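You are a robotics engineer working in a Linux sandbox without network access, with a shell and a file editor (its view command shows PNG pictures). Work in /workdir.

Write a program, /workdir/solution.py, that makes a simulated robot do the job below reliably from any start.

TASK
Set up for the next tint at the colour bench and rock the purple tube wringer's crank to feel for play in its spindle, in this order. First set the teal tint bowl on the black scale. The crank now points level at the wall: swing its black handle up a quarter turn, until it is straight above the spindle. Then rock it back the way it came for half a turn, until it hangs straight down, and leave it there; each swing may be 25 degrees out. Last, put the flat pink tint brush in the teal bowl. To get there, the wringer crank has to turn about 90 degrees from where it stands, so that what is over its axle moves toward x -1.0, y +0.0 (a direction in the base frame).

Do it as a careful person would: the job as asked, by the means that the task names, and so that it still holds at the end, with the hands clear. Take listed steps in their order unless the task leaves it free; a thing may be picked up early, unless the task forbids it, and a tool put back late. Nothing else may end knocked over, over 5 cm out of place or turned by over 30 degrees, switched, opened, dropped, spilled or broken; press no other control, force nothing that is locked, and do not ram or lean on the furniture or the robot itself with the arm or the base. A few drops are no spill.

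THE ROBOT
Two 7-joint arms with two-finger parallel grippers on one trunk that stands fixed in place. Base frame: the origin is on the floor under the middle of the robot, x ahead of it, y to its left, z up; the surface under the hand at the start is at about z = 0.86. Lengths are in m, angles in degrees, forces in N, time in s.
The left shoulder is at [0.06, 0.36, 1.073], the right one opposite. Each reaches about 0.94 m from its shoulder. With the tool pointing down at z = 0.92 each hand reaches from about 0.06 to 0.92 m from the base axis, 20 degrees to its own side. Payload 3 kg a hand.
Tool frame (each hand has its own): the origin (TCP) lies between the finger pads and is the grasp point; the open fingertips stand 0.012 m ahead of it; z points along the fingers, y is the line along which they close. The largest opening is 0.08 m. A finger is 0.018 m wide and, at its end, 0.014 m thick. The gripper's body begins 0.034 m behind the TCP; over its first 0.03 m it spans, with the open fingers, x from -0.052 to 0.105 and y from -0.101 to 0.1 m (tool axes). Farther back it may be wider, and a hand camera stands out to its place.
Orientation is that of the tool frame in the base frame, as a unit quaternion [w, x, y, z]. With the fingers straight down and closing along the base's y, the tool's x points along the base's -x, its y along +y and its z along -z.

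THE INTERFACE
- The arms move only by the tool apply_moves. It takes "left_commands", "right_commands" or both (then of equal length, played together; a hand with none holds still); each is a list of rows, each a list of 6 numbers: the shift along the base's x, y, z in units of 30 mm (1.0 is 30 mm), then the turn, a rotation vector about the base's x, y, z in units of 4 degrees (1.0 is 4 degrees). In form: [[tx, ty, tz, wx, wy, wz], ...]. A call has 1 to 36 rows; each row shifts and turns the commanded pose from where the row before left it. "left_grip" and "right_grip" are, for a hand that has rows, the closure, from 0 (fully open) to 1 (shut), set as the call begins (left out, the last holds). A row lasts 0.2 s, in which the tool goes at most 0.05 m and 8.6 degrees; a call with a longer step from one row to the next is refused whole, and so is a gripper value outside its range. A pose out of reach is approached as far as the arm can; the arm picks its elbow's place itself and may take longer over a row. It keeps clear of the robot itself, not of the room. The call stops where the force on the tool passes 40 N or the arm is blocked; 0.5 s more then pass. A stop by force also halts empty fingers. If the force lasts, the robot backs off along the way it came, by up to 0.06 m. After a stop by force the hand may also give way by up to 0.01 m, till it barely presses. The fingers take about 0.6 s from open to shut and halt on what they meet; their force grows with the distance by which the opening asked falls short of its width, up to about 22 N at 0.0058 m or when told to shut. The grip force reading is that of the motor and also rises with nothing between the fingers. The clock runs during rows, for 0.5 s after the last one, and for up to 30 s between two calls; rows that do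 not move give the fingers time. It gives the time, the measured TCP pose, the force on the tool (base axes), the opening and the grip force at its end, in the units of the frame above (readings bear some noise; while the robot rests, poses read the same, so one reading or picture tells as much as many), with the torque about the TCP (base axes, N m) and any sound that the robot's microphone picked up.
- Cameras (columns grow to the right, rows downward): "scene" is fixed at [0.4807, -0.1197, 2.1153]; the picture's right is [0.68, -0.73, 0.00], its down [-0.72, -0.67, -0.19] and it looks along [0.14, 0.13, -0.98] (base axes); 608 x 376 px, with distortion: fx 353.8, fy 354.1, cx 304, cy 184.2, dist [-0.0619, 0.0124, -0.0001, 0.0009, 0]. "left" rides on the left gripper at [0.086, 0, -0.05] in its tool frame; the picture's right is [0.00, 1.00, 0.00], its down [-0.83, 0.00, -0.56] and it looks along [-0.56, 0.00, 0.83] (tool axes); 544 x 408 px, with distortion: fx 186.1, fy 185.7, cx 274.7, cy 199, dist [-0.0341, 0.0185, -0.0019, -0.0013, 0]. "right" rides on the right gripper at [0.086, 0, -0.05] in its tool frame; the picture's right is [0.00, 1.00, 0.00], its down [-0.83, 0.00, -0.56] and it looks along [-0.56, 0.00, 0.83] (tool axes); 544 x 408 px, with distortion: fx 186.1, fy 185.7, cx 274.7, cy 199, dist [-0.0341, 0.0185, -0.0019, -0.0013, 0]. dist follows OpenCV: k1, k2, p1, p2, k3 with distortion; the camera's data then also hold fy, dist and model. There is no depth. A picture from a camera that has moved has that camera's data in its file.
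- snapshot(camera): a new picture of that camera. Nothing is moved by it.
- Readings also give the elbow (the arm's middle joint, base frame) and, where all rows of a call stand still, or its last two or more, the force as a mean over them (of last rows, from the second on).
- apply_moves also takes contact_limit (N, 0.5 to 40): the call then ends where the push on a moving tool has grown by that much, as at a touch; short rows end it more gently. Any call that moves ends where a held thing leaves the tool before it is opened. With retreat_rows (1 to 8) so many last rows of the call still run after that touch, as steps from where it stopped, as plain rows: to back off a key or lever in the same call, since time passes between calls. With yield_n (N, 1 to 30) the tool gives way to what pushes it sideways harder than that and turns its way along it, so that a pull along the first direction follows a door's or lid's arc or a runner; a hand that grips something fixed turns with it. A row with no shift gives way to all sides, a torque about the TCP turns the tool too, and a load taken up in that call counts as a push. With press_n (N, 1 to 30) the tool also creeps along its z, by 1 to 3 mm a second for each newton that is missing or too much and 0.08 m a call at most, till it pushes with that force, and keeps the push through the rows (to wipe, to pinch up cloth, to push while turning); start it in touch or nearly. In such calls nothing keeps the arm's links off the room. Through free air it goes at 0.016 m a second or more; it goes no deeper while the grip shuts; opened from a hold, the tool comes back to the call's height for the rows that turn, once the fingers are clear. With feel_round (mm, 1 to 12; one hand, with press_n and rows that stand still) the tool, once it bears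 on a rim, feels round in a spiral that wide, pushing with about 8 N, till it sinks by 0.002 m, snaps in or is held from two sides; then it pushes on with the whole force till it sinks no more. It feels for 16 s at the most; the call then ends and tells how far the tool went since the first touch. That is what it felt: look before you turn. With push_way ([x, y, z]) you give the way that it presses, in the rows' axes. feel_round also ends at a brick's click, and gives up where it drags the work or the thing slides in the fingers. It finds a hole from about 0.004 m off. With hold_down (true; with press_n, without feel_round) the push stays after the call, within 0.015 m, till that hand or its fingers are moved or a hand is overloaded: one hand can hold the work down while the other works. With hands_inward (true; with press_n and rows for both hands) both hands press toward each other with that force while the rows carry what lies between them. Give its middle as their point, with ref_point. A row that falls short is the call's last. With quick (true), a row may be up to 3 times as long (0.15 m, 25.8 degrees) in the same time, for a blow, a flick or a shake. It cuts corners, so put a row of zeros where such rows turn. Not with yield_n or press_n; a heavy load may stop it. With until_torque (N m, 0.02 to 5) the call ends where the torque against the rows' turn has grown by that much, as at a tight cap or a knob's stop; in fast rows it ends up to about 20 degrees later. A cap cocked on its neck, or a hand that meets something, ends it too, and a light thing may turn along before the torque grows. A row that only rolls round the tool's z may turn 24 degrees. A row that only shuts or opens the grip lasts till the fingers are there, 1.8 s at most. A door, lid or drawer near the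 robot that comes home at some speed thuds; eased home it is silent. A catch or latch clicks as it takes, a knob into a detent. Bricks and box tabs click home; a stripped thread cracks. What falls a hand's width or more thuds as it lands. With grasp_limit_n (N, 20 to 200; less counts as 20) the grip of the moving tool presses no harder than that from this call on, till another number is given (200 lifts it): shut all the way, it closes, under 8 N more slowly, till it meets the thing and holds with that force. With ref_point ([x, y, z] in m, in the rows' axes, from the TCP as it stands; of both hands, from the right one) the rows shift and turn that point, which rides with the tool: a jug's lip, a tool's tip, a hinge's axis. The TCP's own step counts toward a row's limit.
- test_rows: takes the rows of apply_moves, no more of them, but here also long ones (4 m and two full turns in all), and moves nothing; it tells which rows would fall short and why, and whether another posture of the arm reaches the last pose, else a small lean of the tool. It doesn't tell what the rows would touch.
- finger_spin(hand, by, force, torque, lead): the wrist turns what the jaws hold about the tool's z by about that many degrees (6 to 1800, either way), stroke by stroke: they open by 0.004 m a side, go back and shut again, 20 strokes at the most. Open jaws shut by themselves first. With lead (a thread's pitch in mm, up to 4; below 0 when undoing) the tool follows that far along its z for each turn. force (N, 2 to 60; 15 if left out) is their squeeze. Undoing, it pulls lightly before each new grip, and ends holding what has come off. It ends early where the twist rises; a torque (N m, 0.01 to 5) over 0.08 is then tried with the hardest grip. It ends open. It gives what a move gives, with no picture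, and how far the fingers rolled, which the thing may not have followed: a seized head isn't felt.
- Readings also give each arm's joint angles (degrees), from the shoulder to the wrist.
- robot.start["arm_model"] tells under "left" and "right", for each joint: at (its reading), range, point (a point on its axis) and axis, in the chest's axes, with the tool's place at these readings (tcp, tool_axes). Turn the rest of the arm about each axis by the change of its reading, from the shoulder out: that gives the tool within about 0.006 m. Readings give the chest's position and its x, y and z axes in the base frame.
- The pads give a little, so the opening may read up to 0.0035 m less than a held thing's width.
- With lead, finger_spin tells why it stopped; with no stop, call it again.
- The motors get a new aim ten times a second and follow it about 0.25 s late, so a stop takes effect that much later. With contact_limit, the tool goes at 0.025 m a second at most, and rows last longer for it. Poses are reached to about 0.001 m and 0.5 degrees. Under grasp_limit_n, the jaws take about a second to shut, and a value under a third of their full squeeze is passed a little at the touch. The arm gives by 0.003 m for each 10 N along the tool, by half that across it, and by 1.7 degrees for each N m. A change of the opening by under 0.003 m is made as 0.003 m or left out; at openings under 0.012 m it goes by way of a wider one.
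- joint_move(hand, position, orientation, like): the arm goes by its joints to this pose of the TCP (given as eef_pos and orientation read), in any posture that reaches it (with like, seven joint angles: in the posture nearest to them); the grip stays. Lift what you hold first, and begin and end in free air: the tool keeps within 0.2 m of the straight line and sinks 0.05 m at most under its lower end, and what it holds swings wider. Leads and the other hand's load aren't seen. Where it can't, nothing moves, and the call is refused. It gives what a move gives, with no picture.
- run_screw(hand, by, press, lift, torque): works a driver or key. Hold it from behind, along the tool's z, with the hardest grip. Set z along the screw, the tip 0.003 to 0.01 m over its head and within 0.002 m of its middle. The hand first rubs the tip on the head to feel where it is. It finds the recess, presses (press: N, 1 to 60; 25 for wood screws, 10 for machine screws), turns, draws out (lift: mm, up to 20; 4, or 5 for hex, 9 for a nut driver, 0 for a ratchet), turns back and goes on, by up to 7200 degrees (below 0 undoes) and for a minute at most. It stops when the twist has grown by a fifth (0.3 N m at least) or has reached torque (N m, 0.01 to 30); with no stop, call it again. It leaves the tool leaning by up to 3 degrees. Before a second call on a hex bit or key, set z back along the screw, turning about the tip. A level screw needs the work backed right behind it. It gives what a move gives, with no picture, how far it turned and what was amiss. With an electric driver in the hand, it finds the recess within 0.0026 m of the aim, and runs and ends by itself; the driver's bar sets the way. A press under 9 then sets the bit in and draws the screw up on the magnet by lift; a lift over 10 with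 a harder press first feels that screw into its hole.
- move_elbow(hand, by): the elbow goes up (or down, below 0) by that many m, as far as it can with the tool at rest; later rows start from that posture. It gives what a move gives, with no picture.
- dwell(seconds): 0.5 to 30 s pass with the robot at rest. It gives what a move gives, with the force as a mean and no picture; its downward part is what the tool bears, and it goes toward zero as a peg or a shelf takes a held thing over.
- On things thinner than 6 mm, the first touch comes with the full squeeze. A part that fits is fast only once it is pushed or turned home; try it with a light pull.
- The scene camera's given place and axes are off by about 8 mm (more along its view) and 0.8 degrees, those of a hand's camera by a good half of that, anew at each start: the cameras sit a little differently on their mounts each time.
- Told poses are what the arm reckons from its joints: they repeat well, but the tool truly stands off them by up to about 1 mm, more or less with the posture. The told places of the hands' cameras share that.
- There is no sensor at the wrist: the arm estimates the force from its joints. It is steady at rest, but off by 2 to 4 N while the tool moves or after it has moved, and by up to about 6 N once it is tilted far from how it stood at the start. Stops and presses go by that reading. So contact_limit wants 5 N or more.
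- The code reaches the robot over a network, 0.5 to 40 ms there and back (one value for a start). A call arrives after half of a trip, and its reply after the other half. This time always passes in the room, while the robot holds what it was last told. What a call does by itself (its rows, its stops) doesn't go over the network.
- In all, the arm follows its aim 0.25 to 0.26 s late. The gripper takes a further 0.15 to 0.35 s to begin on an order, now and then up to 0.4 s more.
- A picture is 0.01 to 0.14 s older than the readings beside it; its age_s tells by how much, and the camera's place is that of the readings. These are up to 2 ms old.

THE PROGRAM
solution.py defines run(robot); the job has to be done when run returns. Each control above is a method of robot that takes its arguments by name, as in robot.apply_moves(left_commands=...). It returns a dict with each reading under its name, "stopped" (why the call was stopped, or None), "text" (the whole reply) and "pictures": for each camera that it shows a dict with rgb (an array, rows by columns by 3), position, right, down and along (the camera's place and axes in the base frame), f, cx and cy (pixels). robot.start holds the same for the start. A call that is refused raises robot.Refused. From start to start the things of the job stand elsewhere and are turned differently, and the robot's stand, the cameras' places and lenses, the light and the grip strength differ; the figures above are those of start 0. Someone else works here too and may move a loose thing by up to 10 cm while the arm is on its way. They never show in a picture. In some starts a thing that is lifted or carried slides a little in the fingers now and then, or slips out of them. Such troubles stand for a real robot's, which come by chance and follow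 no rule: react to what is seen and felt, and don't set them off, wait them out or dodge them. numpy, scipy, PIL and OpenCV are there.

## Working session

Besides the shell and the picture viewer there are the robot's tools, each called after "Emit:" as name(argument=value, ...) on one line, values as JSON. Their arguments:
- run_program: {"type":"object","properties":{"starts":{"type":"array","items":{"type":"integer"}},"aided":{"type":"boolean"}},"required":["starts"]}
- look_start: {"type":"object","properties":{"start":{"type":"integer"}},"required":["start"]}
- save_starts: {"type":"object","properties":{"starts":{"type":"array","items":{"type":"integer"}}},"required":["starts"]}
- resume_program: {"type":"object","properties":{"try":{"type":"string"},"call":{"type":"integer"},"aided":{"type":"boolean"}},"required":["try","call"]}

Start 0 reads:
t: 0.0
left_eef_pos: [0.3226, 0.0933, 1.4448]
left_orientation: [-0.001, 0.001, 1.0, -0.001]
left_force: [0.0, 0.0, 0.0]
left_ft_torque: [0.0, 0.0, 0.0]
left_gripper_width: 0.08
left_gripper_force: 0.1
left_joint angles: [35.1, -17.4, 7.0, 79.3, 2.5, 117.9, 42.9]
left_elbow: [0.0409, 0.361, 1.3991]
right_eef_pos: [0.3822, -0.1491, 1.4199]
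right_orientation: [0.0, 0.0, 1.0, 0.002]
right_force: [0.0, 0.0, 0.0]
right_ft_torque: [0.0, 0.0, 0.0]
right_gripper_width: 0.08
right_gripper_force: 0.0
right_joint angles: [18.7, -19.1, 9.9, 85.4, 3.7, 113.3, 29.5]
right_elbow: [0.0301, -0.355, 1.3981]
chest position: [-0.0001, 0.0, 1.0729]
chest axes: [[1.0, 0.0, 0.0], [0.0, 1.0, 0.0], [0.0, 0.0, 1.0]]
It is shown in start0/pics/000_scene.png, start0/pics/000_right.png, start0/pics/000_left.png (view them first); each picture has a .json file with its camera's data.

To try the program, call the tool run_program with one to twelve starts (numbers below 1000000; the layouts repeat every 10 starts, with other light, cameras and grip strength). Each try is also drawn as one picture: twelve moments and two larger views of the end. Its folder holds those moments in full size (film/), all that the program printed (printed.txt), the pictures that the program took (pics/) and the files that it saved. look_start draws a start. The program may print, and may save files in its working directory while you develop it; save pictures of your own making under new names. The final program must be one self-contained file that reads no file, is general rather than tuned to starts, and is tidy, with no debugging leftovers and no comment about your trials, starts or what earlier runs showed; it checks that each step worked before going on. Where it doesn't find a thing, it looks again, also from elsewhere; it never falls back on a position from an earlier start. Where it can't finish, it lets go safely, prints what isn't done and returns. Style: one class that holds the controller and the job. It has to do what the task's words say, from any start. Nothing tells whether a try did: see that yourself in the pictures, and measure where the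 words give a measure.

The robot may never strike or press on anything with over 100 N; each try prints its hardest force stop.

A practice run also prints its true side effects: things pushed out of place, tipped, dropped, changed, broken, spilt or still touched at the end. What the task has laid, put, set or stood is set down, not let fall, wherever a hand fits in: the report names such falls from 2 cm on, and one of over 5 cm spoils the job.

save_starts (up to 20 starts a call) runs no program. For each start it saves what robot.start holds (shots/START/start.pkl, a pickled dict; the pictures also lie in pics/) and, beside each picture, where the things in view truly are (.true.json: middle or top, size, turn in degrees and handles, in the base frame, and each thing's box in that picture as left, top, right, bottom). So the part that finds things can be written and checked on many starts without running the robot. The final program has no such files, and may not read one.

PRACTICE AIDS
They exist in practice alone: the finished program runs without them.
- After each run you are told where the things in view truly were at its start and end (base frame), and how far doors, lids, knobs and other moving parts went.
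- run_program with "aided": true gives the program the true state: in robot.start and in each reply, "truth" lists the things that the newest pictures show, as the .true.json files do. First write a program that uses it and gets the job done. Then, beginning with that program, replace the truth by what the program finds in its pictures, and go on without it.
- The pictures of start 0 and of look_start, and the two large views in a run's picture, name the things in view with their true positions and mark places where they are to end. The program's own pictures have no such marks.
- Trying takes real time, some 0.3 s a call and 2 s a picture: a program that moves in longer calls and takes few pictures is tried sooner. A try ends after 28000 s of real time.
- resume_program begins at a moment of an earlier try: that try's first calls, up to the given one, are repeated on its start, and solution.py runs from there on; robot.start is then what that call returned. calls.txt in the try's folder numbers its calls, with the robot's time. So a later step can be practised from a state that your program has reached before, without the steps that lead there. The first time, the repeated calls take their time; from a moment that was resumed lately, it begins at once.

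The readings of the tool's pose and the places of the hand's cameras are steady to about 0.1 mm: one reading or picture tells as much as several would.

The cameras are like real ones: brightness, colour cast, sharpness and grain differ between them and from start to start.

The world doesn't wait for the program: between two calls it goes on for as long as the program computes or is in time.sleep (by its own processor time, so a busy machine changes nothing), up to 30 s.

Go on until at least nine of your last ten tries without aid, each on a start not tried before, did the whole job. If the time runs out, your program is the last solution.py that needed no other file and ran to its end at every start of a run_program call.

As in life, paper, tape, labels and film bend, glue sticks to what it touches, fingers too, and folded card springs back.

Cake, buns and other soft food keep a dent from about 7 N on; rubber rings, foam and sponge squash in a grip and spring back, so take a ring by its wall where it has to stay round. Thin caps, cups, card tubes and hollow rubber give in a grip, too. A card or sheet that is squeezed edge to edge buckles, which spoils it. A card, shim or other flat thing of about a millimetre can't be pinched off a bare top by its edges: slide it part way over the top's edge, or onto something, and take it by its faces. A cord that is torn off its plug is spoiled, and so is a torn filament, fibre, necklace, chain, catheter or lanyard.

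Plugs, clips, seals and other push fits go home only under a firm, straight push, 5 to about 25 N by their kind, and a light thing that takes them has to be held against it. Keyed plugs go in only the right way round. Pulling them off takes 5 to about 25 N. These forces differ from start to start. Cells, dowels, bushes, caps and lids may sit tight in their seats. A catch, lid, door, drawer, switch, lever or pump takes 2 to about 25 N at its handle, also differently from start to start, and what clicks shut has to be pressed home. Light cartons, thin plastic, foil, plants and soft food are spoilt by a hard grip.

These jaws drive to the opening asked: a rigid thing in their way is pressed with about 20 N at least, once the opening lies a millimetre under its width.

```bash
cd /workdir; ls -laR . | head -50; cat start0/pics/*.json; nproc; free -g; python3 -c "import cv2, scipy, numpy; print(cv2.__version__, scipy.__version__, numpy.__version__)"; pip list 2>/dev/null
```

```text
.:
total 16
drwxr-xr-x  4 agent agent 4096 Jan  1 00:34 .
drwxr-xr-x 22 root  root  4096 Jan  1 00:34 ..
drwxr-xr-x  2 agent agent 4096 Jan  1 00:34 pics
drwxr-xr-x  3 agent agent 4096 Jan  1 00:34 start0

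./pics:
total 8
drwxr-xr-x 2 agent agent 4096 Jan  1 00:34 .
drwxr-xr-x 4 agent agent 4096 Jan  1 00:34 ..

./start0:
total 12
drwxr-xr-x 3 agent agent 4096 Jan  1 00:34 .
drwxr-xr-x 4 agent agent 4096 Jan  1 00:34 ..
drwxr-xr-x 2 agent agent 4096 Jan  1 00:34 pics

./start0/pics:
total 1036
drwxr-xr-x 2 agent agent   4096 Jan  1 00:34 .
drwxr-xr-x 3 agent agent   4096 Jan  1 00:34 ..
-rw-r--r-- 1 agent agent    277 Jan  1  1970 000_left.json
-rw-r--r-- 1 agent agent 315470 Jan  1  1970 000_left.png
-rw-r--r-- 1 agent agent    277 Jan  1  1970 000_right.json
-rw-r--r-- 1 agent agent 340254 Jan  1  1970 000_right.png
-rw-r--r-- 1 agent agent    276 Jan  1  1970 000_scene.json
-rw-r--r-- 1 agent agent 372865 Jan  1  1970 000_scene.png
{"position": [0.2356, 0.0931, 1.4954], "right": [-0.0001, 1.0, -0.0019], "down": [0.8273, 0.0012, 0.5617], "along": [0.5618, -0.0016, -0.8273], "f": 186.1, "cx": 274.7, "cy": 199.0, "fy": 185.7, "dist": [-0.0341, 0.0185, -0.0019, -0.0013, 0], "model": "radial", "age_s": 0.097}{"position": [0.2956, -0.1499, 1.4687], "right": [-0.0019, 1.0, 0.0039], "down": [0.8264, -0.0006, 0.5632], "along": [0.5632, 0.0042, -0.8264], "f": 186.1, "cx": 274.7, "cy": 199.0, "fy": 185.7, "dist": [-0.0341, 0.0185, -0.0019, -0.0013, 0], "model": "radial", "age_s": 0.068}{"position": [0.4807, -0.1197, 2.1153], "right": [0.6845, -0.7291, 0.0], "down": [-0.7152, -0.6714, -0.194], "along": [0.1415, 0.1328, -0.981], "f": 353.8, "cx": 304.0, "cy": 184.2, "fy": 354.1, "dist": [-0.0619, 0.0124, -0.0001, 0.0009, 0], "model": "radial", "age_s": 0.084}2
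               total        used        free      shared  buff/cache   available
Mem:               3           0           3           0           0           3
Swap:              0           0           0
4.12.0 1.16.1 2.3.5
```

View /workdir/start0/pics/000_scene.png

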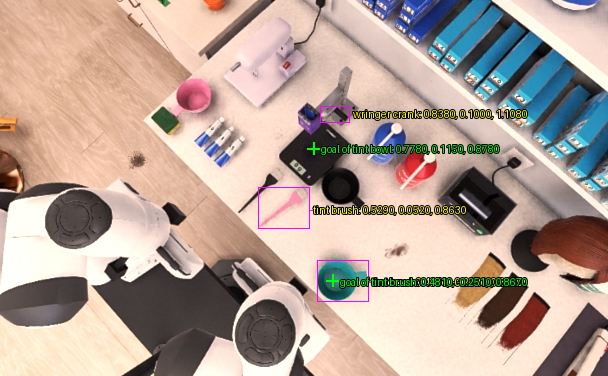

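View /workdir/start0/pics/000_right.png

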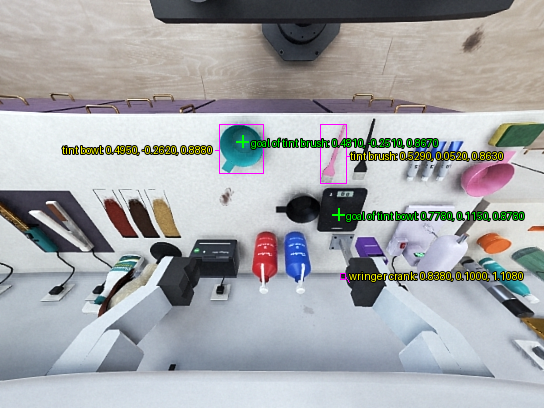

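View /workdir/start0/pics/000_left.png

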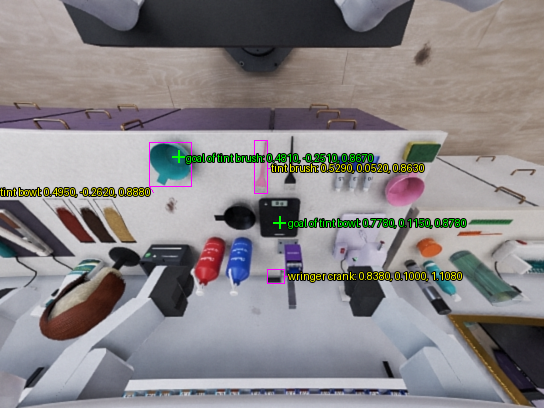

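Emit:
save_starts(starts=[0,1,2,3,4,5,6,7,8,9,10,11,12,13,14,15,16,17,18,19])

```text
shots/0: start.pkl, pics/000_scene.true.json, pics/000_right.true.json, pics/000_left.true.json
shots/1: start.pkl, pics/000_scene.true.json, pics/000_right.true.json, pics/000_left.true.json
shots/2: start.pkl, pics/000_scene.true.json, pics/000_right.true.json, pics/000_left.true.json
shots/3: start.pkl, pics/000_scene.true.json, pics/000_right.true.json, pics/000_left.true.json
shots/4: start.pkl, pics/000_scene.true.json, pics/000_right.true.json, pics/000_left.true.json
shots/5: start.pkl, pics/000_scene.true.json, pics/000_right.true.json, pics/000_left.true.json
shots/6: start.pkl, pics/000_scene.true.json, pics/000_right.true.json, pics/000_left.true.json
shots/7: start.pkl, pics/000_scene.true.json, pics/000_right.true.json, pics/000_left.true.json
shots/8: start.pkl, pics/000_scene.true.json, pics/000_right.true.json, pics/000_left.true.json
shots/9: start.pkl, pics/000_scene.true.json, pics/000_right.true.json, pics/000_left.true.json
shots/10: start.pkl, pics/000_scene.true.json, pics/000_right.true.json, pics/000_left.true.json
shots/11: start.pkl, pics/000_scene.true.json, pics/000_right.true.json, pics/000_left.true.json
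shots/12: start.pkl, pics/000_scene.true.json, pics/000_right.true.json, pics/000_left.true.json
shots/13: start.pkl, pics/000_scene.true.json, pics/000_right.true.json, pics/000_left.true.json
shots/14: start.pkl, pics/000_scene.true.json, pics/000_right.true.json, pics/000_left.true.json
shots/15: start.pkl, pics/000_scene.true.json, pics/000_right.true.json, pics/000_left.true.json
shots/16: start.pkl, pics/000_scene.true.json, pics/000_right.true.json, pics/000_left.true.json
shots/17: start.pkl, pics/000_scene.true.json, pics/000_right.true.json, pics/000_left.true.json
shots/18: start.pkl, pics/000_scene.true.json, pics/000_right.true.json, pics/000_left.true.json
shots/19: start.pkl, pics/000_scene.true.json, pics/000_right.true.json, pics/000_left.true.json
```

Emit:
look_start(start=1)

```text
t: 0.0
left_eef_pos: [0.375, 0.1686, 1.4407]
left_orientation: [-0.001, 0.0, 1.0, 0.0]
left_force: [0.0, 0.0, 0.0]
left_ft_torque: [0.0, 0.0, 0.0]
left_gripper_width: 0.0799
left_gripper_force: 0.0
left_joint angles: [18.3, -19.0, 8.7, 81.4, 3.2, 117.4, 28.0]
left_elbow: [0.0322, 0.3561, 1.3981]
right_eef_pos: [0.3719, -0.1739, 1.4379]
right_orientation: [0.0, 0.0, 1.0, 0.0]
right_force: [0.0, 0.0, 0.0]
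right_ft_torque: [0.0, 0.0, 0.0]
right_gripper_width: 0.0799
right_gripper_force: 0.0
right_joint angles: [17.7, -20.3, 8.6, 83.1, 3.3, 116.9, 27.3]
right_elbow: [0.0249, -0.358, 1.398]
chest position: [-0.0, 0.0001, 1.0731]
chest axes: [[1.0, 0.0, 0.0], [0.0, 1.0, 0.0], [0.0, 0.0, 1.0]]
pictures: runs/002_start1/pics/000_scene.png, runs/002_start1/pics/000_right.png, runs/002_start1/pics/000_left.png
```

```bash
cd /workdir; ls shots/0 shots/0/pics; cat shots/0/pics/*.true.json; python3 -c "
import pickle
d=pickle.load(open('shots/0/start.pkl','rb'))
for k,v in d.items():
    if k=='pictures':
        for c,p in v.items(): print(c,{a:(b if a!='rgb' else b.shape) for a,b in p.items()})
    else: print(k,':',v)
"
```

```text
shots/0:
pics
start.pkl

shots/0/pics:
000_left.json
000_left.png
000_left.true.json
000_right.json
000_right.png
000_right.true.json
000_scene.json
000_scene.png
000_scene.true.json
{"time_s": 0.0, "things": [{"name": "tint bowl", "centre": [0.495, -0.262, 0.888], "size": [0.168, 0.132, 0.056], "yaw": -37.0, "tilt": 0, "foot_top_z": [0.86, 0.916], "handles": [[0.549, -0.303, 0.912]], "box": [149, 142, 191, 186]}, {"name": "kitchen scale pan", "top": [0.778, 0.115, 0.878], "size": [0.146, 0.14], "yaw": -90.0}, {"name": "wringer crank", "centre": [0.838, 0.1, 1.108], "handles": [[0.847, 0.088, 1.108]], "moves": "turns", "axis": [0.0, -1.0, 0.0], "pivot": [0.799, 0.128, 1.108], "now": 90.0, "shut_open": [0.0, 360.0], "box": [267, 269, 284, 283]}, {"name": "tint brush", "centre": [0.529, 0.052, 0.863], "size": [0.21, 0.044, 0.007], "yaw": -8.0, "tilt": 0, "foot_top_z": [0.86, 0.867], "box": [254, 140, 267, 193]}]}{"time_s": 0.0, "things": [{"name": "tint bowl", "centre": [0.495, -0.262, 0.888], "size": [0.168, 0.132, 0.056], "yaw": -37.0, "tilt": 0, "foot_top_z":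 [0.86, 0.916], "handles": [[0.549, -0.303, 0.912]], "box": [219, 124, 263, 173]}, {"name": "kitchen scale pan", "top": [0.778, 0.115, 0.878], "size": [0.146, 0.14], "yaw": -90.0}, {"name": "wringer crank", "centre": [0.838, 0.1, 1.108], "handles": [[0.847, 0.088, 1.108]], "moves": "turns", "axis": [0.0, -1.0, 0.0], "pivot": [0.799, 0.128, 1.108], "now": 90.0, "shut_open": [0.0, 360.0], "box": [340, 273, 345, 279]}, {"name": "tint brush", "centre": [0.529, 0.052, 0.863], "size": [0.21, 0.044, 0.007], "yaw": -8.0, "tilt": 0, "foot_top_z": [0.86, 0.867], "box": [320, 124, 346, 183]}]}{"time_s": 0.0, "things": [{"name": "tint bowl", "centre": [0.495, -0.262, 0.888], "size": [0.168, 0.132, 0.056], "yaw": -37.0, "tilt": 0, "foot_top_z": [0.86, 0.916], "handles": [[0.549, -0.303, 0.912]], "box": [317, 260, 368, 301]}, {"name": "kitchen scale pan", "top": [0.778, 0.115, 0.878], "size": [0.146, 0.14], "yaw": -90.0}, {"name": "wringer crank", "centre": [0.838, 0.1, 1.108], "handles": [[0.847, 0.088, 1.108]], "moves": "turns", "axis": [0.0, -1.0, 0.0], "pivot": [0.799, 0.128, 1.108], "now": 90.0, "shut_open": [0.0, 360.0], "box": [320, 106, 349, 122]}, {"name": "tint brush", "centre": [0.529, 0.052, 0.863], "size": [0.21, 0.044, 0.007], "yaw": -8.0, "tilt": 0, "foot_top_z": [0.86, 0.867], "box": [258, 187, 309, 228]}]}stopped : None
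text : t: 0.0
left_eef_pos: [0.3226, 0.0933, 1.4448]
left_orientation: [-0.001, 0.001, 1.0, -0.001]
left_force: [0.0, 0.0, 0.0]
left_ft_torque: [0.0, 0.0, 0.0]
left_gripper_width: 0.08
left_gripper_force: 0.1
left_joint angles: [35.1, -17.4, 7.0, 79.3, 2.5, 117.9, 42.9]
left_elbow: [0.0409, 0.361, 1.3991]
right_eef_pos: [0.3822, -0.1491, 1.4199]
right_orientation: [0.0, 0.0, 1.0, 0.002]
right_force: [0.0, 0.0, 0.0]
right_ft_torque: [0.0, 0.0, 0.0]
right_gripper_width: 0.08
right_gripper_force: 0.0
right_joint angles: [18.7, -19.1, 9.9, 85.4, 3.7, 113.3, 29.5]
right_elbow: [0.0301, -0.355, 1.3981]
chest position: [-0.0001, 0.0, 1.0729]
chest axes: [[1.0, 0.0, 0.0], [0.0, 1.0, 0.0], [0.0, 0.0, 1.0]]
t : 0.0
left_eef_pos : [0.3226, 0.0933, 1.4448]
left_orientation : [-0.001, 0.001, 1.0, -0.001]
left_force : [0.0, 0.0, 0.0]
left_ft_torque : [0.0, 0.0, 0.0]
left_gripper_width : 0.08
left_gripper_force : 0.1
left_joint angles : [35.1, -17.4, 7.0, 79.3, 2.5, 117.9, 42.9]
left_elbow : [0.0409, 0.361, 1.3991]
right_eef_pos : [0.3822, -0.1491, 1.4199]
right_orientation : [0.0, 0.0, 1.0, 0.002]
right_force : [0.0, 0.0, 0.0]
right_ft_torque : [0.0, 0.0, 0.0]
right_gripper_width : 0.08
right_gripper_force : 0.0
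right_joint angles : [18.7, -19.1, 9.9, 85.4, 3.7, 113.3, 29.5]
right_elbow : [0.0301, -0.355, 1.3981]
chest position : [-0.0001, 0.0, 1.0729]
chest axes : [[1.0, 0.0, 0.0], [0.0, 1.0, 0.0], [0.0, 0.0, 1.0]]
scene {'position': array([ 0.4807, -0.1197,  2.1153]), 'right': array([ 0.6845, -0.7291,  0.    ]), 'down': array([-0.7152, -0.6714, -0.194 ]), 'along': array([ 0.1415,  0.1328, -0.981 ]), 'f': 353.8, 'cx': 304.0, 'cy': 184.2, 'fy': 354.1, 'dist': array([-0.0619,  0.0124, -0.0001,  0.0009,  0.    ]), 'model': 'radial', 'age_s': 0.084, 'rgb': (376, 608, 3)}
right {'position': array([ 0.2956, -0.1499,  1.4687]), 'right': array([-0.0019,  1.    ,  0.0039]), 'down': array([ 8.264e-01, -6.000e-04,  5.632e-01]), 'along': array([ 0.5632,  0.0042, -0.8264]), 'f': 186.1, 'cx': 274.7, 'cy': 199.0, 'fy': 185.7, 'dist': array([-0.0341,  0.0185, -0.0019, -0.0013,  0.    ]), 'model': 'radial', 'age_s': 0.068, 'rgb': (408, 544, 3)}
left {'position': array([0.2356, 0.0931, 1.4954]), 'right': array([-1.0e-04,  1.0e+00, -1.9e-03]), 'down': array([0.8273, 0.0012, 0.5617]), 'along': array([ 0.5618, -0.0016, -0.8273]), 'f': 186.1, 'cx': 274.7, 'cy': 199.0, 'fy': 185.7, 'dist': array([-0.0341,  0.0185, -0.0019, -0.0013,  0.    ]), 'model': 'radial', 'age_s': 0.097, 'rgb': (408, 544, 3)}
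arm_model : {'left': {'at': [35.1, -17.37, 7.04, 79.29, 2.53, 117.93, 42.93], 'range': [[-164.0, 164.0], [-99.0, 99.0], [-164.0, 164.0], [6.0, 174.0], [-164.0, 164.0], [-33.0, 179.0], [-209.0, 119.0]], 'point': [[0.06, 0.36, 0.0], [0.06, 0.36, 0.0], [-0.0172, 0.4143, 0.3016], [0.0409, 0.3611, 0.326], [0.2587, 0.1538, 0.5788], [0.2587, 0.1538, 0.5788], [0.3229, 0.0936, 0.4718]], 'axis': [[0.0, 0.0, -1.0], [0.575, 0.8181, 0.0], [0.2443, -0.1717, -0.9544], [0.6664, 0.7447, 0.0366], [-0.6468, 0.6018, -0.4685], [0.6821, 0.7313, -0.0024], [0.0016, 0.0018, 1.0]], 'slides': [False, False, False, False, False, False, False], 'tcp': [0.3227, 0.0934, 0.3718], 'tool_axes': [[-1.0, 0.0013, 0.0016], [0.0012, 1.0, -0.0018], [-0.0016, -0.0018, -1.0]]}, 'right': {'at': [18.7, -19.12, 9.94, 85.36, 3.72, 113.32, 29.53], 'range': [[-164.0, 164.0], [-99.0, 99.0], [-164.0, 164.0], [6.0, 174.0], [-164.0, 164.0], [-33.0, 179.0], [-209.0, 119.0]], 'point': [[0.06, -0.36, 0.0], [0.06, -0.36, 0.0], [-0.038, -0.3932, 0.2986], [0.0301, -0.3551, 0.3252], [0.3057, -0.1933, 0.5536], [0.3057, -0.1933, 0.5536], [0.3823, -0.1495, 0.4468]], 'axis': [[0.0, 0.0, 1.0], [-0.3205, 0.9472, 0.0], [-0.3102, -0.105, 0.9449], [-0.4702, 0.8807, -0.0565], [0.7984, 0.4518, 0.398], [-0.4936, 0.8697, 0.003], [0.0005, 0.0037, -1.0]], 'slides': [False, False, False, False, False, False, False], 'tcp': [0.3823, -0.1491, 0.3468], 'tool_axes': [[-1.0, -0.0008, -0.0005], [-0.0008, 1.0, 0.0037], [0.0005, 0.0037, -1.0]]}}
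```

```bash
cd /workdir; cat > truth.py <<'E'
import json,glob,pickle
for s in range(20):
    th={}
    for c in ['scene','left','right']:
        for t in json.load(open(f'shots/{s}/pics/000_{c}.true.json'))['things']:
            th.setdefault(t['name'],dict(t,seen=[]))['seen'].append(c[0])
    d=pickle.load(open(f'shots/{s}/start.pkl','rb'))
    print(s,d['left_eef_pos'],d['right_eef_pos'],d['chest position'],d['pictures']['scene']['position'],d['pictures']['scene']['along'],d['pictures']['scene']['f'],d['pictures']['scene']['rgb'].shape,d['pictures']['left']['f'],d['pictures']['left']['rgb'].shape)
    for n,t in th.items():
        print('   ',n,{k:v for k,v in t.items() if k not in('name','box','moves','shut_open','tilt')})
E
python3 truth.py
python3 -c "
from PIL import Image
for name,ss in (('a',range(0,6)),('b',range(6,12))):
    im=Image.new('RGB',(608*3,376*2))
    for i,s in enumerate(ss):
        im.paste(Image.open(f'shots/{s}/pics/000_scene.png'),(608*(i%3),376*(i//3)))
    im.save(f'pics/sc_{name}.png')
"
```

```text
0 [0.3226, 0.0933, 1.4448] [0.3822, -0.1491, 1.4199] [-0.0001, 0.0, 1.0729] [ 0.4807 -0.1197  2.1153] [ 0.1415  0.1328 -0.981 ] 353.8 (376, 608, 3) 186.1 (408, 544, 3)
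    tint bowl {'centre': [0.495, -0.262, 0.888], 'size': [0.168, 0.132, 0.056], 'yaw': -37.0, 'foot_top_z': [0.86, 0.916], 'handles': [[0.549, -0.303, 0.912]], 'seen': ['s', 'l', 'r']}
    kitchen scale pan {'top': [0.778, 0.115, 0.878], 'size': [0.146, 0.14], 'yaw': -90.0, 'seen': ['s', 'l', 'r']}
    wringer crank {'centre': [0.838, 0.1, 1.108], 'handles': [[0.847, 0.088, 1.108]], 'axis': [0.0, -1.0, 0.0], 'pivot': [0.799, 0.128, 1.108], 'now': 90.0, 'seen': ['s', 'l', 'r']}
    tint brush {'centre': [0.529, 0.052, 0.863], 'size': [0.21, 0.044, 0.007], 'yaw': -8.0, 'foot_top_z': [0.86, 0.867], 'seen': ['s', 'l', 'r']}
1 [0.375, 0.1686, 1.4407] [0.3719, -0.1739, 1.4379] [-0.0, 0.0001, 1.0731] [ 0.5362 -0.3112  2.0702] [-0.0043  0.3097 -0.9508] 421.4 (376, 608, 3) 186.1 (408, 544, 3)
    tint bowl {'centre': [0.45, -0.22, 0.888], 'size': [0.168, 0.132, 0.056], 'yaw': 122.0, 'foot_top_z': [0.86, 0.916], 'handles': [[0.414, -0.163, 0.912]], 'seen': ['s', 'l', 'r']}
    kitchen scale pan {'top': [0.728, 0.142, 0.878], 'size': [0.146, 0.14], 'yaw': -90.0, 'seen': ['s', 'l', 'r']}
    wringer crank {'centre': [0.788, 0.15, 1.108], 'handles': [[0.797, 0.138, 1.108]], 'axis': [0.0, -1.0, 0.0], 'pivot': [0.749, 0.178, 1.108], 'now': 90.0, 'seen': ['s', 'l', 'r']}
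    tint brush {'centre': [0.465, 0.112, 0.863], 'size': [0.21, 0.044, 0.007], 'yaw': 0.0, 'foot_top_z': [0.86, 0.867], 'seen': ['s', 'l', 'r']}
2 [0.472, 0.2194, 1.3667] [0.468, -0.1312, 1.359] [0.0, -0.0001, 1.0729] [0.5738 0.0088 2.0461] [ 0.1118  0.0406 -0.9929] 353.4 (376, 608, 3) 186.1 (408, 544, 3)
    tint bowl {'centre': [0.601, -0.033, 0.888], 'size': [0.168, 0.132, 0.056], 'yaw': 86.0, 'foot_top_z': [0.86, 0.916], 'handles': [[0.605, 0.034, 0.912]], 'seen': ['s', 'l', 'r']}
    kitchen scale pan {'top': [0.828, 0.153, 0.878], 'size': [0.146, 0.14], 'yaw': -90.0, 'seen': ['s', 'l', 'r']}
    wringer crank {'centre': [0.888, 0.05, 1.108], 'handles': [[0.897, 0.038, 1.108]], 'axis': [0.0, -1.0, 0.0], 'pivot': [0.849, 0.078, 1.108], 'now': 90.0, 'seen': ['s', 'l', 'r']}
    tint brush {'centre': [0.565, 0.123, 0.863], 'size': [0.21, 0.044, 0.007], 'yaw': 0.0, 'foot_top_z': [0.86, 0.867], 'seen': ['s', 'l', 'r']}
3 [0.4381, 0.2081, 1.4026] [0.4496, -0.1823, 1.3959] [-0.0001, 0.0001, 1.0732] [ 0.3077 -0.0088  2.0683] [ 0.2318  0.0565 -0.9711] 335.6 (376, 608, 3) 186.1 (408, 544, 3)
    tint bowl {'centre': [0.42, -0.123, 0.888], 'size': [0.168, 0.132, 0.056], 'yaw': -175.0, 'foot_top_z': [0.86, 0.916], 'handles': [[0.353, -0.129, 0.912]], 'seen': ['s', 'l', 'r']}
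    kitchen scale pan {'top': [0.678, 0.216, 0.878], 'size': [0.146, 0.14], 'yaw': -90.0, 'seen': ['s', 'l', 'r']}
    wringer crank {'centre': [0.738, 0.1, 1.108], 'handles': [[0.747, 0.088, 1.108]], 'axis': [0.0, -1.0, 0.0], 'pivot': [0.699, 0.128, 1.108], 'now': 90.0, 'seen': ['s', 'l', 'r']}
    tint brush {'centre': [0.378, 0.123, 0.863], 'size': [0.21, 0.044, 0.007], 'yaw': -3.0, 'foot_top_z': [0.86, 0.867], 'seen': ['s', 'l', 'r']}
    colour cream tube {'centre': [0.68, 0.16, 1.08], 'size': [0.04, 0.026, 0.134], 'yaw': -90.0, 'foot_top_z': [1.013, 1.147], 'seen': ['s', 'l', 'r']}
4 [0.4681, 0.1301, 1.3844] [0.3756, -0.1659, 1.433] [-0.0001, 0.0001, 1.0728] [ 0.8605 -0.1998  2.002 ] [-0.3679  0.1919 -0.9099] 483.8 (376, 608, 3) 186.1 (408, 544, 3)
    tint bowl {'centre': [0.469, -0.242, 0.888], 'size': [0.168, 0.132, 0.056], 'yaw': 139.0, 'foot_top_z': [0.86, 0.916], 'handles': [[0.419, -0.198, 0.912]], 'seen': ['s', 'l', 'r']}
    kitchen scale pan {'top': [0.728, 0.043, 0.878], 'size': [0.146, 0.14], 'yaw': -90.0, 'seen': ['s', 'l', 'r']}
    wringer crank {'centre': [0.788, 0.05, 1.108], 'handles': [[0.797, 0.038, 1.108]], 'axis': [0.0, -1.0, 0.0], 'pivot': [0.749, 0.078, 1.108], 'now': 90.0, 'seen': ['s', 'l', 'r']}
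    tint brush {'centre': [0.444, -0.026, 0.863], 'size': [0.21, 0.044, 0.007], 'yaw': -6.0, 'foot_top_z': [0.86, 0.867], 'seen': ['s', 'l', 'r']}
    colour cream tube {'centre': [0.73, 0.11, 1.08], 'size': [0.04, 0.026, 0.134], 'yaw': -90.0, 'foot_top_z': [1.013, 1.147], 'seen': ['s', 'l', 'r']}
5 [0.3151, 0.1148, 1.4517] [0.3047, -0.1417, 1.4562] [0.0001, -0.0002, 1.073] [ 0.7329 -0.0653  2.0821] [-0.1329 -0.021  -0.9909] 397.9 (376, 608, 3) 186.1 (408, 544, 3)
    tint bowl {'centre': [0.535, -0.282, 0.888], 'size': [0.168, 0.132, 0.056], 'yaw': -116.0, 'foot_top_z': [0.86, 0.916], 'handles': [[0.505, -0.342, 0.912]], 'seen': ['s', 'l', 'r']}
    kitchen scale pan {'top': [0.778, 0.086, 0.878], 'size': [0.146, 0.14], 'yaw': -90.0, 'seen': ['s', 'l', 'r']}
    wringer crank {'centre': [0.838, 0.05, 1.108], 'handles': [[0.847, 0.038, 1.108]], 'axis': [0.0, -1.0, 0.0], 'pivot': [0.799, 0.078, 1.108], 'now': 90.0, 'seen': ['s', 'l', 'r']}
    tint brush {'centre': [0.515, 0.056, 0.863], 'size': [0.21, 0.044, 0.007], 'yaw': 0.0, 'foot_top_z': [0.86, 0.867], 'seen': ['s', 'l', 'r']}
6 [0.4468, 0.1882, 1.3814] [0.3978, -0.1012, 1.4075] [0.0002, -0.0001, 1.0729] [0.8562 0.1713 2.0117] [-0.3136 -0.1567 -0.9365] 379.3 (376, 608, 3) 186.1 (408, 544, 3)
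    tint bowl {'centre': [0.584, -0.156, 0.888], 'size': [0.168, 0.132, 0.056], 'yaw': -154.0, 'foot_top_z': [0.86, 0.916], 'handles': [[0.523, -0.185, 0.912]], 'seen': ['s', 'l', 'r']}
    kitchen scale pan {'top': [0.728, 0.224, 0.878], 'size': [0.146, 0.14], 'yaw': -90.0, 'seen': ['s', 'l', 'r']}
    wringer crank {'centre': [0.788, 0.1, 1.108], 'handles': [[0.797, 0.088, 1.108]], 'axis': [0.0, -1.0, 0.0], 'pivot': [0.749, 0.128, 1.108], 'now': 90.0, 'seen': ['s', 'l', 'r']}
    tint brush {'centre': [0.465, 0.194, 0.863], 'size': [0.21, 0.044, 0.007], 'yaw': 0.0, 'foot_top_z': [0.86, 0.867], 'seen': ['s', 'l', 'r']}
    colour cream tube {'centre': [0.73, 0.16, 1.08], 'size': [0.04, 0.026, 0.134], 'yaw': -90.0, 'foot_top_z': [1.013, 1.147], 'seen': ['s', 'l', 'r']}
7 [0.5221, 0.2047, 1.37] [0.4593, -0.1582, 1.394] [-0.0002, -0.0, 1.0731] [0.7765 0.0864 2.0647] [-0.1661 -0.0891 -0.9821] 392.7 (376, 608, 3) 186.1 (408, 544, 3)
    tint bowl {'centre': [0.552, -0.082, 0.888], 'size': [0.168, 0.132, 0.056], 'yaw': -7.0, 'foot_top_z': [0.86, 0.916], 'handles': [[0.618, -0.09, 0.912]], 'seen': ['s', 'l', 'r']}
    kitchen scale pan {'top': [0.828, 0.193, 0.878], 'size': [0.146, 0.14], 'yaw': -90.0, 'seen': ['s', 'l', 'r']}
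    wringer crank {'centre': [0.888, 0.05, 1.108], 'handles': [[0.897, 0.038, 1.108]], 'axis': [0.0, -1.0, 0.0], 'pivot': [0.849, 0.078, 1.108], 'now': 90.0, 'seen': ['s', 'l', 'r']}
    tint brush {'centre': [0.555, 0.138, 0.863], 'size': [0.21, 0.044, 0.007], 'yaw': -168.0, 'foot_top_z': [0.86, 0.867], 'seen': ['s', 'l', 'r']}
    colour cream tube {'centre': [0.83, 0.11, 1.08], 'size': [0.04, 0.026, 0.134], 'yaw': -90.0, 'foot_top_z': [1.013, 1.147], 'seen': ['s', 'l', 'r']}
8 [0.4533, 0.1724, 1.384] [0.477, -0.1953, 1.3811] [-0.0001, -0.0, 1.073] [0.854  0.0127 2.0049] [-0.3509 -0.0638 -0.9342] 439.6 (376, 608, 3) 186.1 (408, 544, 3)
    tint bowl {'centre': [0.479, -0.147, 0.888], 'size': [0.168, 0.132, 0.056], 'yaw': -63.0, 'foot_top_z': [0.86, 0.916], 'handles': [[0.509, -0.207, 0.912]], 'seen': ['s', 'l', 'r']}
    kitchen scale pan {'top': [0.728, 0.107, 0.878], 'size': [0.146, 0.14], 'yaw': -90.0, 'seen': ['s', 'l', 'r']}
    wringer crank {'centre': [0.788, 0.1, 1.108], 'handles': [[0.797, 0.088, 1.108]], 'axis': [0.0, -1.0, 0.0], 'pivot': [0.749, 0.128, 1.108], 'now': 90.0, 'seen': ['s', 'l', 'r']}
    tint brush {'centre': [0.453, 0.035, 0.863], 'size': [0.21, 0.044, 0.007], 'yaw': -173.0, 'foot_top_z': [0.86, 0.867], 'seen': ['s', 'l', 'r']}
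    colour cream tube {'centre': [0.73, 0.16, 1.08], 'size': [0.04, 0.026, 0.134], 'yaw': -90.0, 'foot_top_z': [1.013, 1.147], 'seen': ['s', 'l', 'r']}
9 [0.3908, 0.1247, 1.4083] [0.3778, -0.1613, 1.4416] [-0.0001, 0.0002, 1.073] [ 0.6008 -0.0097  2.0952] [-0.1264 -0.0284 -0.9916] 354.2 (376, 608, 3) 186.1 (408, 544, 3)
    tint bowl {'centre': [0.386, -0.224, 0.888], 'size': [0.168, 0.132, 0.056], 'yaw': -26.0, 'foot_top_z': [0.86, 0.916], 'handles': [[0.447, -0.253, 0.912]], 'seen': ['s', 'l', 'r']}
    kitchen scale pan {'top': [0.678, 0.125, 0.878], 'size': [0.146, 0.14], 'yaw': -90.0, 'seen': ['s', 'l', 'r']}
    wringer crank {'centre': [0.738, 0.1, 1.108], 'handles': [[0.747, 0.088, 1.108]], 'axis': [0.0, -1.0, 0.0], 'pivot': [0.699, 0.128, 1.108], 'now': 90.0, 'seen': ['s', 'l', 'r']}
    tint brush {'centre': [0.439, 0.029, 0.863], 'size': [0.21, 0.044, 0.007], 'yaw': -43.0, 'foot_top_z': [0.86, 0.867], 'seen': ['s', 'l', 'r']}
    colour cream tube {'centre': [0.68, 0.16, 1.08], 'size': [0.04, 0.026, 0.134], 'yaw': -90.0, 'foot_top_z': [1.013, 1.147], 'seen': ['s', 'l', 'r']}
10 [0.4639, 0.142, 1.3952] [0.4327, -0.2195, 1.3775] [-0.0, -0.0, 1.073] [0.6969 0.1878 2.0626] [-0.0865 -0.251  -0.9641] 443.1 (376, 608, 3) 186.1 (408, 544, 3)
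    tint bowl {'centre': [0.495, -0.262, 0.888], 'size': [0.168, 0.132, 0.056], 'yaw': -37.0, 'foot_top_z': [0.86, 0.916], 'handles': [[0.549, -0.303, 0.912]], 'seen': ['s', 'l', 'r']}
    kitchen scale pan {'top': [0.778, 0.115, 0.878], 'size': [0.146, 0.14], 'yaw': -90.0, 'seen': ['s', 'l', 'r']}
    wringer crank {'centre': [0.838, 0.1, 1.108], 'handles': [[0.847, 0.088, 1.108]], 'axis': [0.0, -1.0, 0.0], 'pivot': [0.799, 0.128, 1.108], 'now': 90.0, 'seen': ['s', 'l', 'r']}
    tint brush {'centre': [0.529, 0.052, 0.863], 'size': [0.21, 0.044, 0.007], 'yaw': -8.0, 'foot_top_z': [0.86, 0.867], 'seen': ['s', 'l', 'r']}
11 [0.3896, 0.1302, 1.4146] [0.5089, -0.1704, 1.3692] [0.0, 0.0, 1.0729] [0.4418 0.1785 2.0747] [ 0.1265 -0.2052 -0.9705] 483.8 (376, 608, 3) 186.1 (408, 544, 3)
    tint bowl {'centre': [0.45, -0.22, 0.888], 'size': [0.168, 0.132, 0.056], 'yaw': 122.0, 'foot_top_z': [0.86, 0.916], 'handles': [[0.414, -0.163, 0.912]], 'seen': ['s', 'l', 'r']}
    kitchen scale pan {'top': [0.728, 0.142, 0.878], 'size': [0.146, 0.14], 'yaw': -90.0, 'seen': ['s', 'l', 'r']}
    wringer crank {'centre': [0.788, 0.15, 1.108], 'handles': [[0.797, 0.138, 1.108]], 'axis': [0.0, -1.0, 0.0], 'pivot': [0.749, 0.178, 1.108], 'now': 90.0, 'seen': ['s', 'l', 'r']}
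    tint brush {'centre': [0.465, 0.112, 0.863], 'size': [0.21, 0.044, 0.007], 'yaw': 0.0, 'foot_top_z': [0.86, 0.867], 'seen': ['s', 'l', 'r']}
    30 vol developer pump {'centre': [0.854, -0.14, 1.105], 'handles': [[0.88, -0.14, 1.116]], 'axis': [0.0, 0.0, -1.0], 'now': -0.0, 'seen': ['s', 'l', 'r']}
12 [0.4473, 0.1876, 1.3751] [0.504, -0.2082, 1.3641] [-0.0001, -0.0, 1.073] [0.5887 0.1552 2.0533] [ 0.0841 -0.1612 -0.9833] 483.8 (376, 608, 3) 186.1 (408, 544, 3)
    tint bowl {'centre': [0.601, -0.033, 0.888], 'size': [0.168, 0.132, 0.056], 'yaw': 86.0, 'foot_top_z': [0.86, 0.916], 'handles': [[0.605, 0.034, 0.912]], 'seen': ['s', 'l', 'r']}
    kitchen scale pan {'top': [0.828, 0.153, 0.878], 'size': [0.146, 0.14], 'yaw': -90.0, 'seen': ['s', 'l', 'r']}
    wringer crank {'centre': [0.888, 0.05, 1.108], 'handles': [[0.897, 0.038, 1.108]], 'axis': [0.0, -1.0, 0.0], 'pivot': [0.849, 0.078, 1.108], 'now': 90.0, 'seen': ['s', 'l', 'r']}
    tint brush {'centre': [0.565, 0.123, 0.863], 'size': [0.21, 0.044, 0.007], 'yaw': 0.0, 'foot_top_z': [0.86, 0.867], 'seen': ['s', 'l', 'r']}
13 [0.4188, 0.2457, 1.4135] [0.4646, -0.1396, 1.3681] [0.0001, -0.0001, 1.0729] [0.7822 0.1081 2.0249] [-0.3006 -0.0944 -0.9491] 406.9 (376, 608, 3) 186.1 (408, 544, 3)
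    tint bowl {'centre': [0.42, -0.123, 0.888], 'size': [0.168, 0.132, 0.056], 'yaw': -175.0, 'foot_top_z': [0.86, 0.916], 'handles': [[0.353, -0.129, 0.912]], 'seen': ['s', 'l', 'r']}
    kitchen scale pan {'top': [0.678, 0.216, 0.878], 'size': [0.146, 0.14], 'yaw': -90.0, 'seen': ['s', 'l', 'r']}
    wringer crank {'centre': [0.738, 0.1, 1.108], 'handles': [[0.747, 0.088, 1.108]], 'axis': [0.0, -1.0, 0.0], 'pivot': [0.699, 0.128, 1.108], 'now': 90.0, 'seen': ['s', 'l', 'r']}
    tint brush {'centre': [0.378, 0.123, 0.863], 'size': [0.21, 0.044, 0.007], 'yaw': -3.0, 'foot_top_z': [0.86, 0.867], 'seen': ['s', 'l', 'r']}
    30 vol developer pump {'centre': [0.804, -0.19, 1.105], 'handles': [[0.83, -0.19, 1.116]], 'axis': [0.0, 0.0, -1.0], 'now': -0.0, 'seen': ['s', 'l', 'r']}
    20 vol developer pump {'centre': [0.804, -0.06, 1.105], 'handles': [[0.83, -0.06, 1.116]], 'axis': [0.0, 0.0, -1.0], 'now': -0.0, 'seen': ['s', 'l', 'r']}
    colour cream tube {'centre': [0.68, 0.16, 1.08], 'size': [0.04, 0.026, 0.134], 'yaw': -90.0, 'foot_top_z': [1.013, 1.147], 'seen': ['s', 'l', 'r']}
14 [0.3903, 0.1274, 1.4085] [0.5124, -0.3224, 1.3893] [-0.0002, 0.0002, 1.0731] [ 0.6913 -0.0291  2.0554] [-0.1557 -0.0361 -0.9871] 382.4 (376, 608, 3) 186.1 (408, 544, 3)
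    tint bowl {'centre': [0.469, -0.242, 0.888], 'size': [0.168, 0.132, 0.056], 'yaw': 139.0, 'foot_top_z': [0.86, 0.916], 'handles': [[0.419, -0.198, 0.912]], 'seen': ['s', 'l', 'r']}
    kitchen scale pan {'top': [0.728, 0.043, 0.878], 'size': [0.146, 0.14], 'yaw': -90.0, 'seen': ['s', 'l', 'r']}
    wringer crank {'centre': [0.788, 0.05, 1.108], 'handles': [[0.797, 0.038, 1.108]], 'axis': [0.0, -1.0, 0.0], 'pivot': [0.749, 0.078, 1.108], 'now': 90.0, 'seen': ['s', 'l', 'r']}
    tint brush {'centre': [0.444, -0.026, 0.863], 'size': [0.21, 0.044, 0.007], 'yaw': -6.0, 'foot_top_z': [0.86, 0.867], 'seen': ['s', 'l', 'r']}
15 [0.5057, 0.2132, 1.3705] [0.4429, -0.1984, 1.421] [-0.0001, -0.0001, 1.0731] [ 0.6603 -0.3518  2.0392] [ 0.0268  0.283  -0.9588] 409.2 (376, 608, 3) 186.1 (408, 544, 3)
    tint bowl {'centre': [0.535, -0.282, 0.888], 'size': [0.168, 0.132, 0.056], 'yaw': -116.0, 'foot_top_z': [0.86, 0.916], 'handles': [[0.505, -0.342, 0.912]], 'seen': ['s', 'l', 'r']}
    kitchen scale pan {'top': [0.778, 0.086, 0.878], 'size': [0.146, 0.14], 'yaw': -90.0, 'seen': ['s', 'l', 'r']}
    wringer crank {'centre': [0.838, 0.05, 1.108], 'handles': [[0.847, 0.038, 1.108]], 'axis': [0.0, -1.0, 0.0], 'pivot': [0.799, 0.078, 1.108], 'now': 90.0, 'seen': ['s', 'l', 'r']}
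    tint brush {'centre': [0.515, 0.056, 0.863], 'size': [0.21, 0.044, 0.007], 'yaw': 0.0, 'foot_top_z': [0.86, 0.867], 'seen': ['s', 'l', 'r']}
    colour cream tube {'centre': [0.78, 0.11, 1.08], 'size': [0.04, 0.026, 0.134], 'yaw': -90.0, 'foot_top_z': [1.013, 1.147], 'seen': ['s', 'l', 'r']}
16 [0.3013, 0.1486, 1.4647] [0.4534, -0.1716, 1.3684] [0.0, -0.0001, 1.073] [0.629  0.2534 2.0489] [ 0.0028 -0.2158 -0.9764] 483.8 (376, 608, 3) 186.1 (408, 544, 3)
    tint bowl {'centre': [0.584, -0.156, 0.888], 'size': [0.168, 0.132, 0.056], 'yaw': -154.0, 'foot_top_z': [0.86, 0.916], 'handles': [[0.523, -0.185, 0.912]], 'seen': ['s', 'l', 'r']}
    kitchen scale pan {'top': [0.728, 0.224, 0.878], 'size': [0.146, 0.14], 'yaw': -90.0, 'seen': ['s', 'l', 'r']}
    wringer crank {'centre': [0.788, 0.1, 1.108], 'handles': [[0.797, 0.088, 1.108]], 'axis': [0.0, -1.0, 0.0], 'pivot': [0.749, 0.128, 1.108], 'now': 90.0, 'seen': ['s', 'l', 'r']}
    tint brush {'centre': [0.465, 0.194, 0.863], 'size': [0.21, 0.044, 0.007], 'yaw': 0.0, 'foot_top_z': [0.86, 0.867], 'seen': ['s', 'l', 'r']}
17 [0.5091, 0.301, 1.3641] [0.395, -0.112, 1.3907] [-0.0002, -0.0001, 1.073] [0.9437 0.0099 2.0029] [-0.3448  0.0821 -0.9351] 461.1 (376, 608, 3) 186.1 (408, 544, 3)
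    tint bowl {'centre': [0.552, -0.082, 0.888], 'size': [0.168, 0.132, 0.056], 'yaw': -7.0, 'foot_top_z': [0.86, 0.916], 'handles': [[0.618, -0.09, 0.912]], 'seen': ['s', 'l', 'r']}
    kitchen scale pan {'top': [0.828, 0.193, 0.878], 'size': [0.146, 0.14], 'yaw': -90.0, 'seen': ['s', 'l', 'r']}
    wringer crank {'centre': [0.888, 0.05, 1.108], 'handles': [[0.897, 0.038, 1.108]], 'axis': [0.0, -1.0, 0.0], 'pivot': [0.849, 0.078, 1.108], 'now': 90.0, 'seen': ['s', 'l', 'r']}
    tint brush {'centre': [0.555, 0.138, 0.863], 'size': [0.21, 0.044, 0.007], 'yaw': -168.0, 'foot_top_z': [0.86, 0.867], 'seen': ['s', 'l', 'r']}
18 [0.4321, 0.221, 1.4262] [0.3928, -0.1193, 1.4014] [-0.0001, -0.0, 1.0731] [ 0.8604 -0.03    1.9935] [-0.3645  0.0626 -0.9291] 449.7 (376, 608, 3) 186.1 (408, 544, 3)
    tint bowl {'centre': [0.479, -0.147, 0.888], 'size': [0.168, 0.132, 0.056], 'yaw': -63.0, 'foot_top_z': [0.86, 0.916], 'handles': [[0.509, -0.207, 0.912]], 'seen': ['s', 'l', 'r']}
    kitchen scale pan {'top': [0.728, 0.107, 0.878], 'size': [0.146, 0.14], 'yaw': -90.0, 'seen': ['s', 'l', 'r']}
    wringer crank {'centre': [0.788, 0.1, 1.108], 'handles': [[0.797, 0.088, 1.108]], 'axis': [0.0, -1.0, 0.0], 'pivot': [0.749, 0.128, 1.108], 'now': 90.0, 'seen': ['s', 'l', 'r']}
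    tint brush {'centre': [0.453, 0.035, 0.863], 'size': [0.21, 0.044, 0.007], 'yaw': -173.0, 'foot_top_z': [0.86, 0.867], 'seen': ['s', 'l', 'r']}
19 [0.4356, 0.2135, 1.4086] [0.4226, -0.238, 1.417] [-0.0001, -0.0001, 1.0729] [ 0.0612 -0.004   2.0288] [ 0.4678 -0.0759 -0.8805] 360.1 (376, 608, 3) 186.1 (408, 544, 3)
    tint bowl {'centre': [0.386, -0.224, 0.888], 'size': [0.168, 0.132, 0.056], 'yaw': -26.0, 'foot_top_z': [0.86, 0.916], 'handles': [[0.447, -0.253, 0.912]], 'seen': ['s', 'l', 'r']}
    kitchen scale pan {'top': [0.678, 0.125, 0.878], 'size': [0.146, 0.14], 'yaw': -90.0, 'seen': ['s', 'l', 'r']}
    wringer crank {'centre': [0.738, 0.1, 1.108], 'handles': [[0.747, 0.088, 1.108]], 'axis': [0.0, -1.0, 0.0], 'pivot': [0.699, 0.128, 1.108], 'now': 90.0, 'seen': ['s', 'l', 'r']}
    tint brush {'centre': [0.439, 0.029, 0.863], 'size': [0.21, 0.044, 0.007], 'yaw': -43.0, 'foot_top_z': [0.86, 0.867], 'seen': ['s', 'l', 'r']}
    colour cream tube {'centre': [0.68, 0.16, 1.08], 'size': [0.04, 0.026, 0.134], 'yaw': -90.0, 'foot_top_z': [1.013, 1.147], 'seen': ['s', 'l', 'r']}
```

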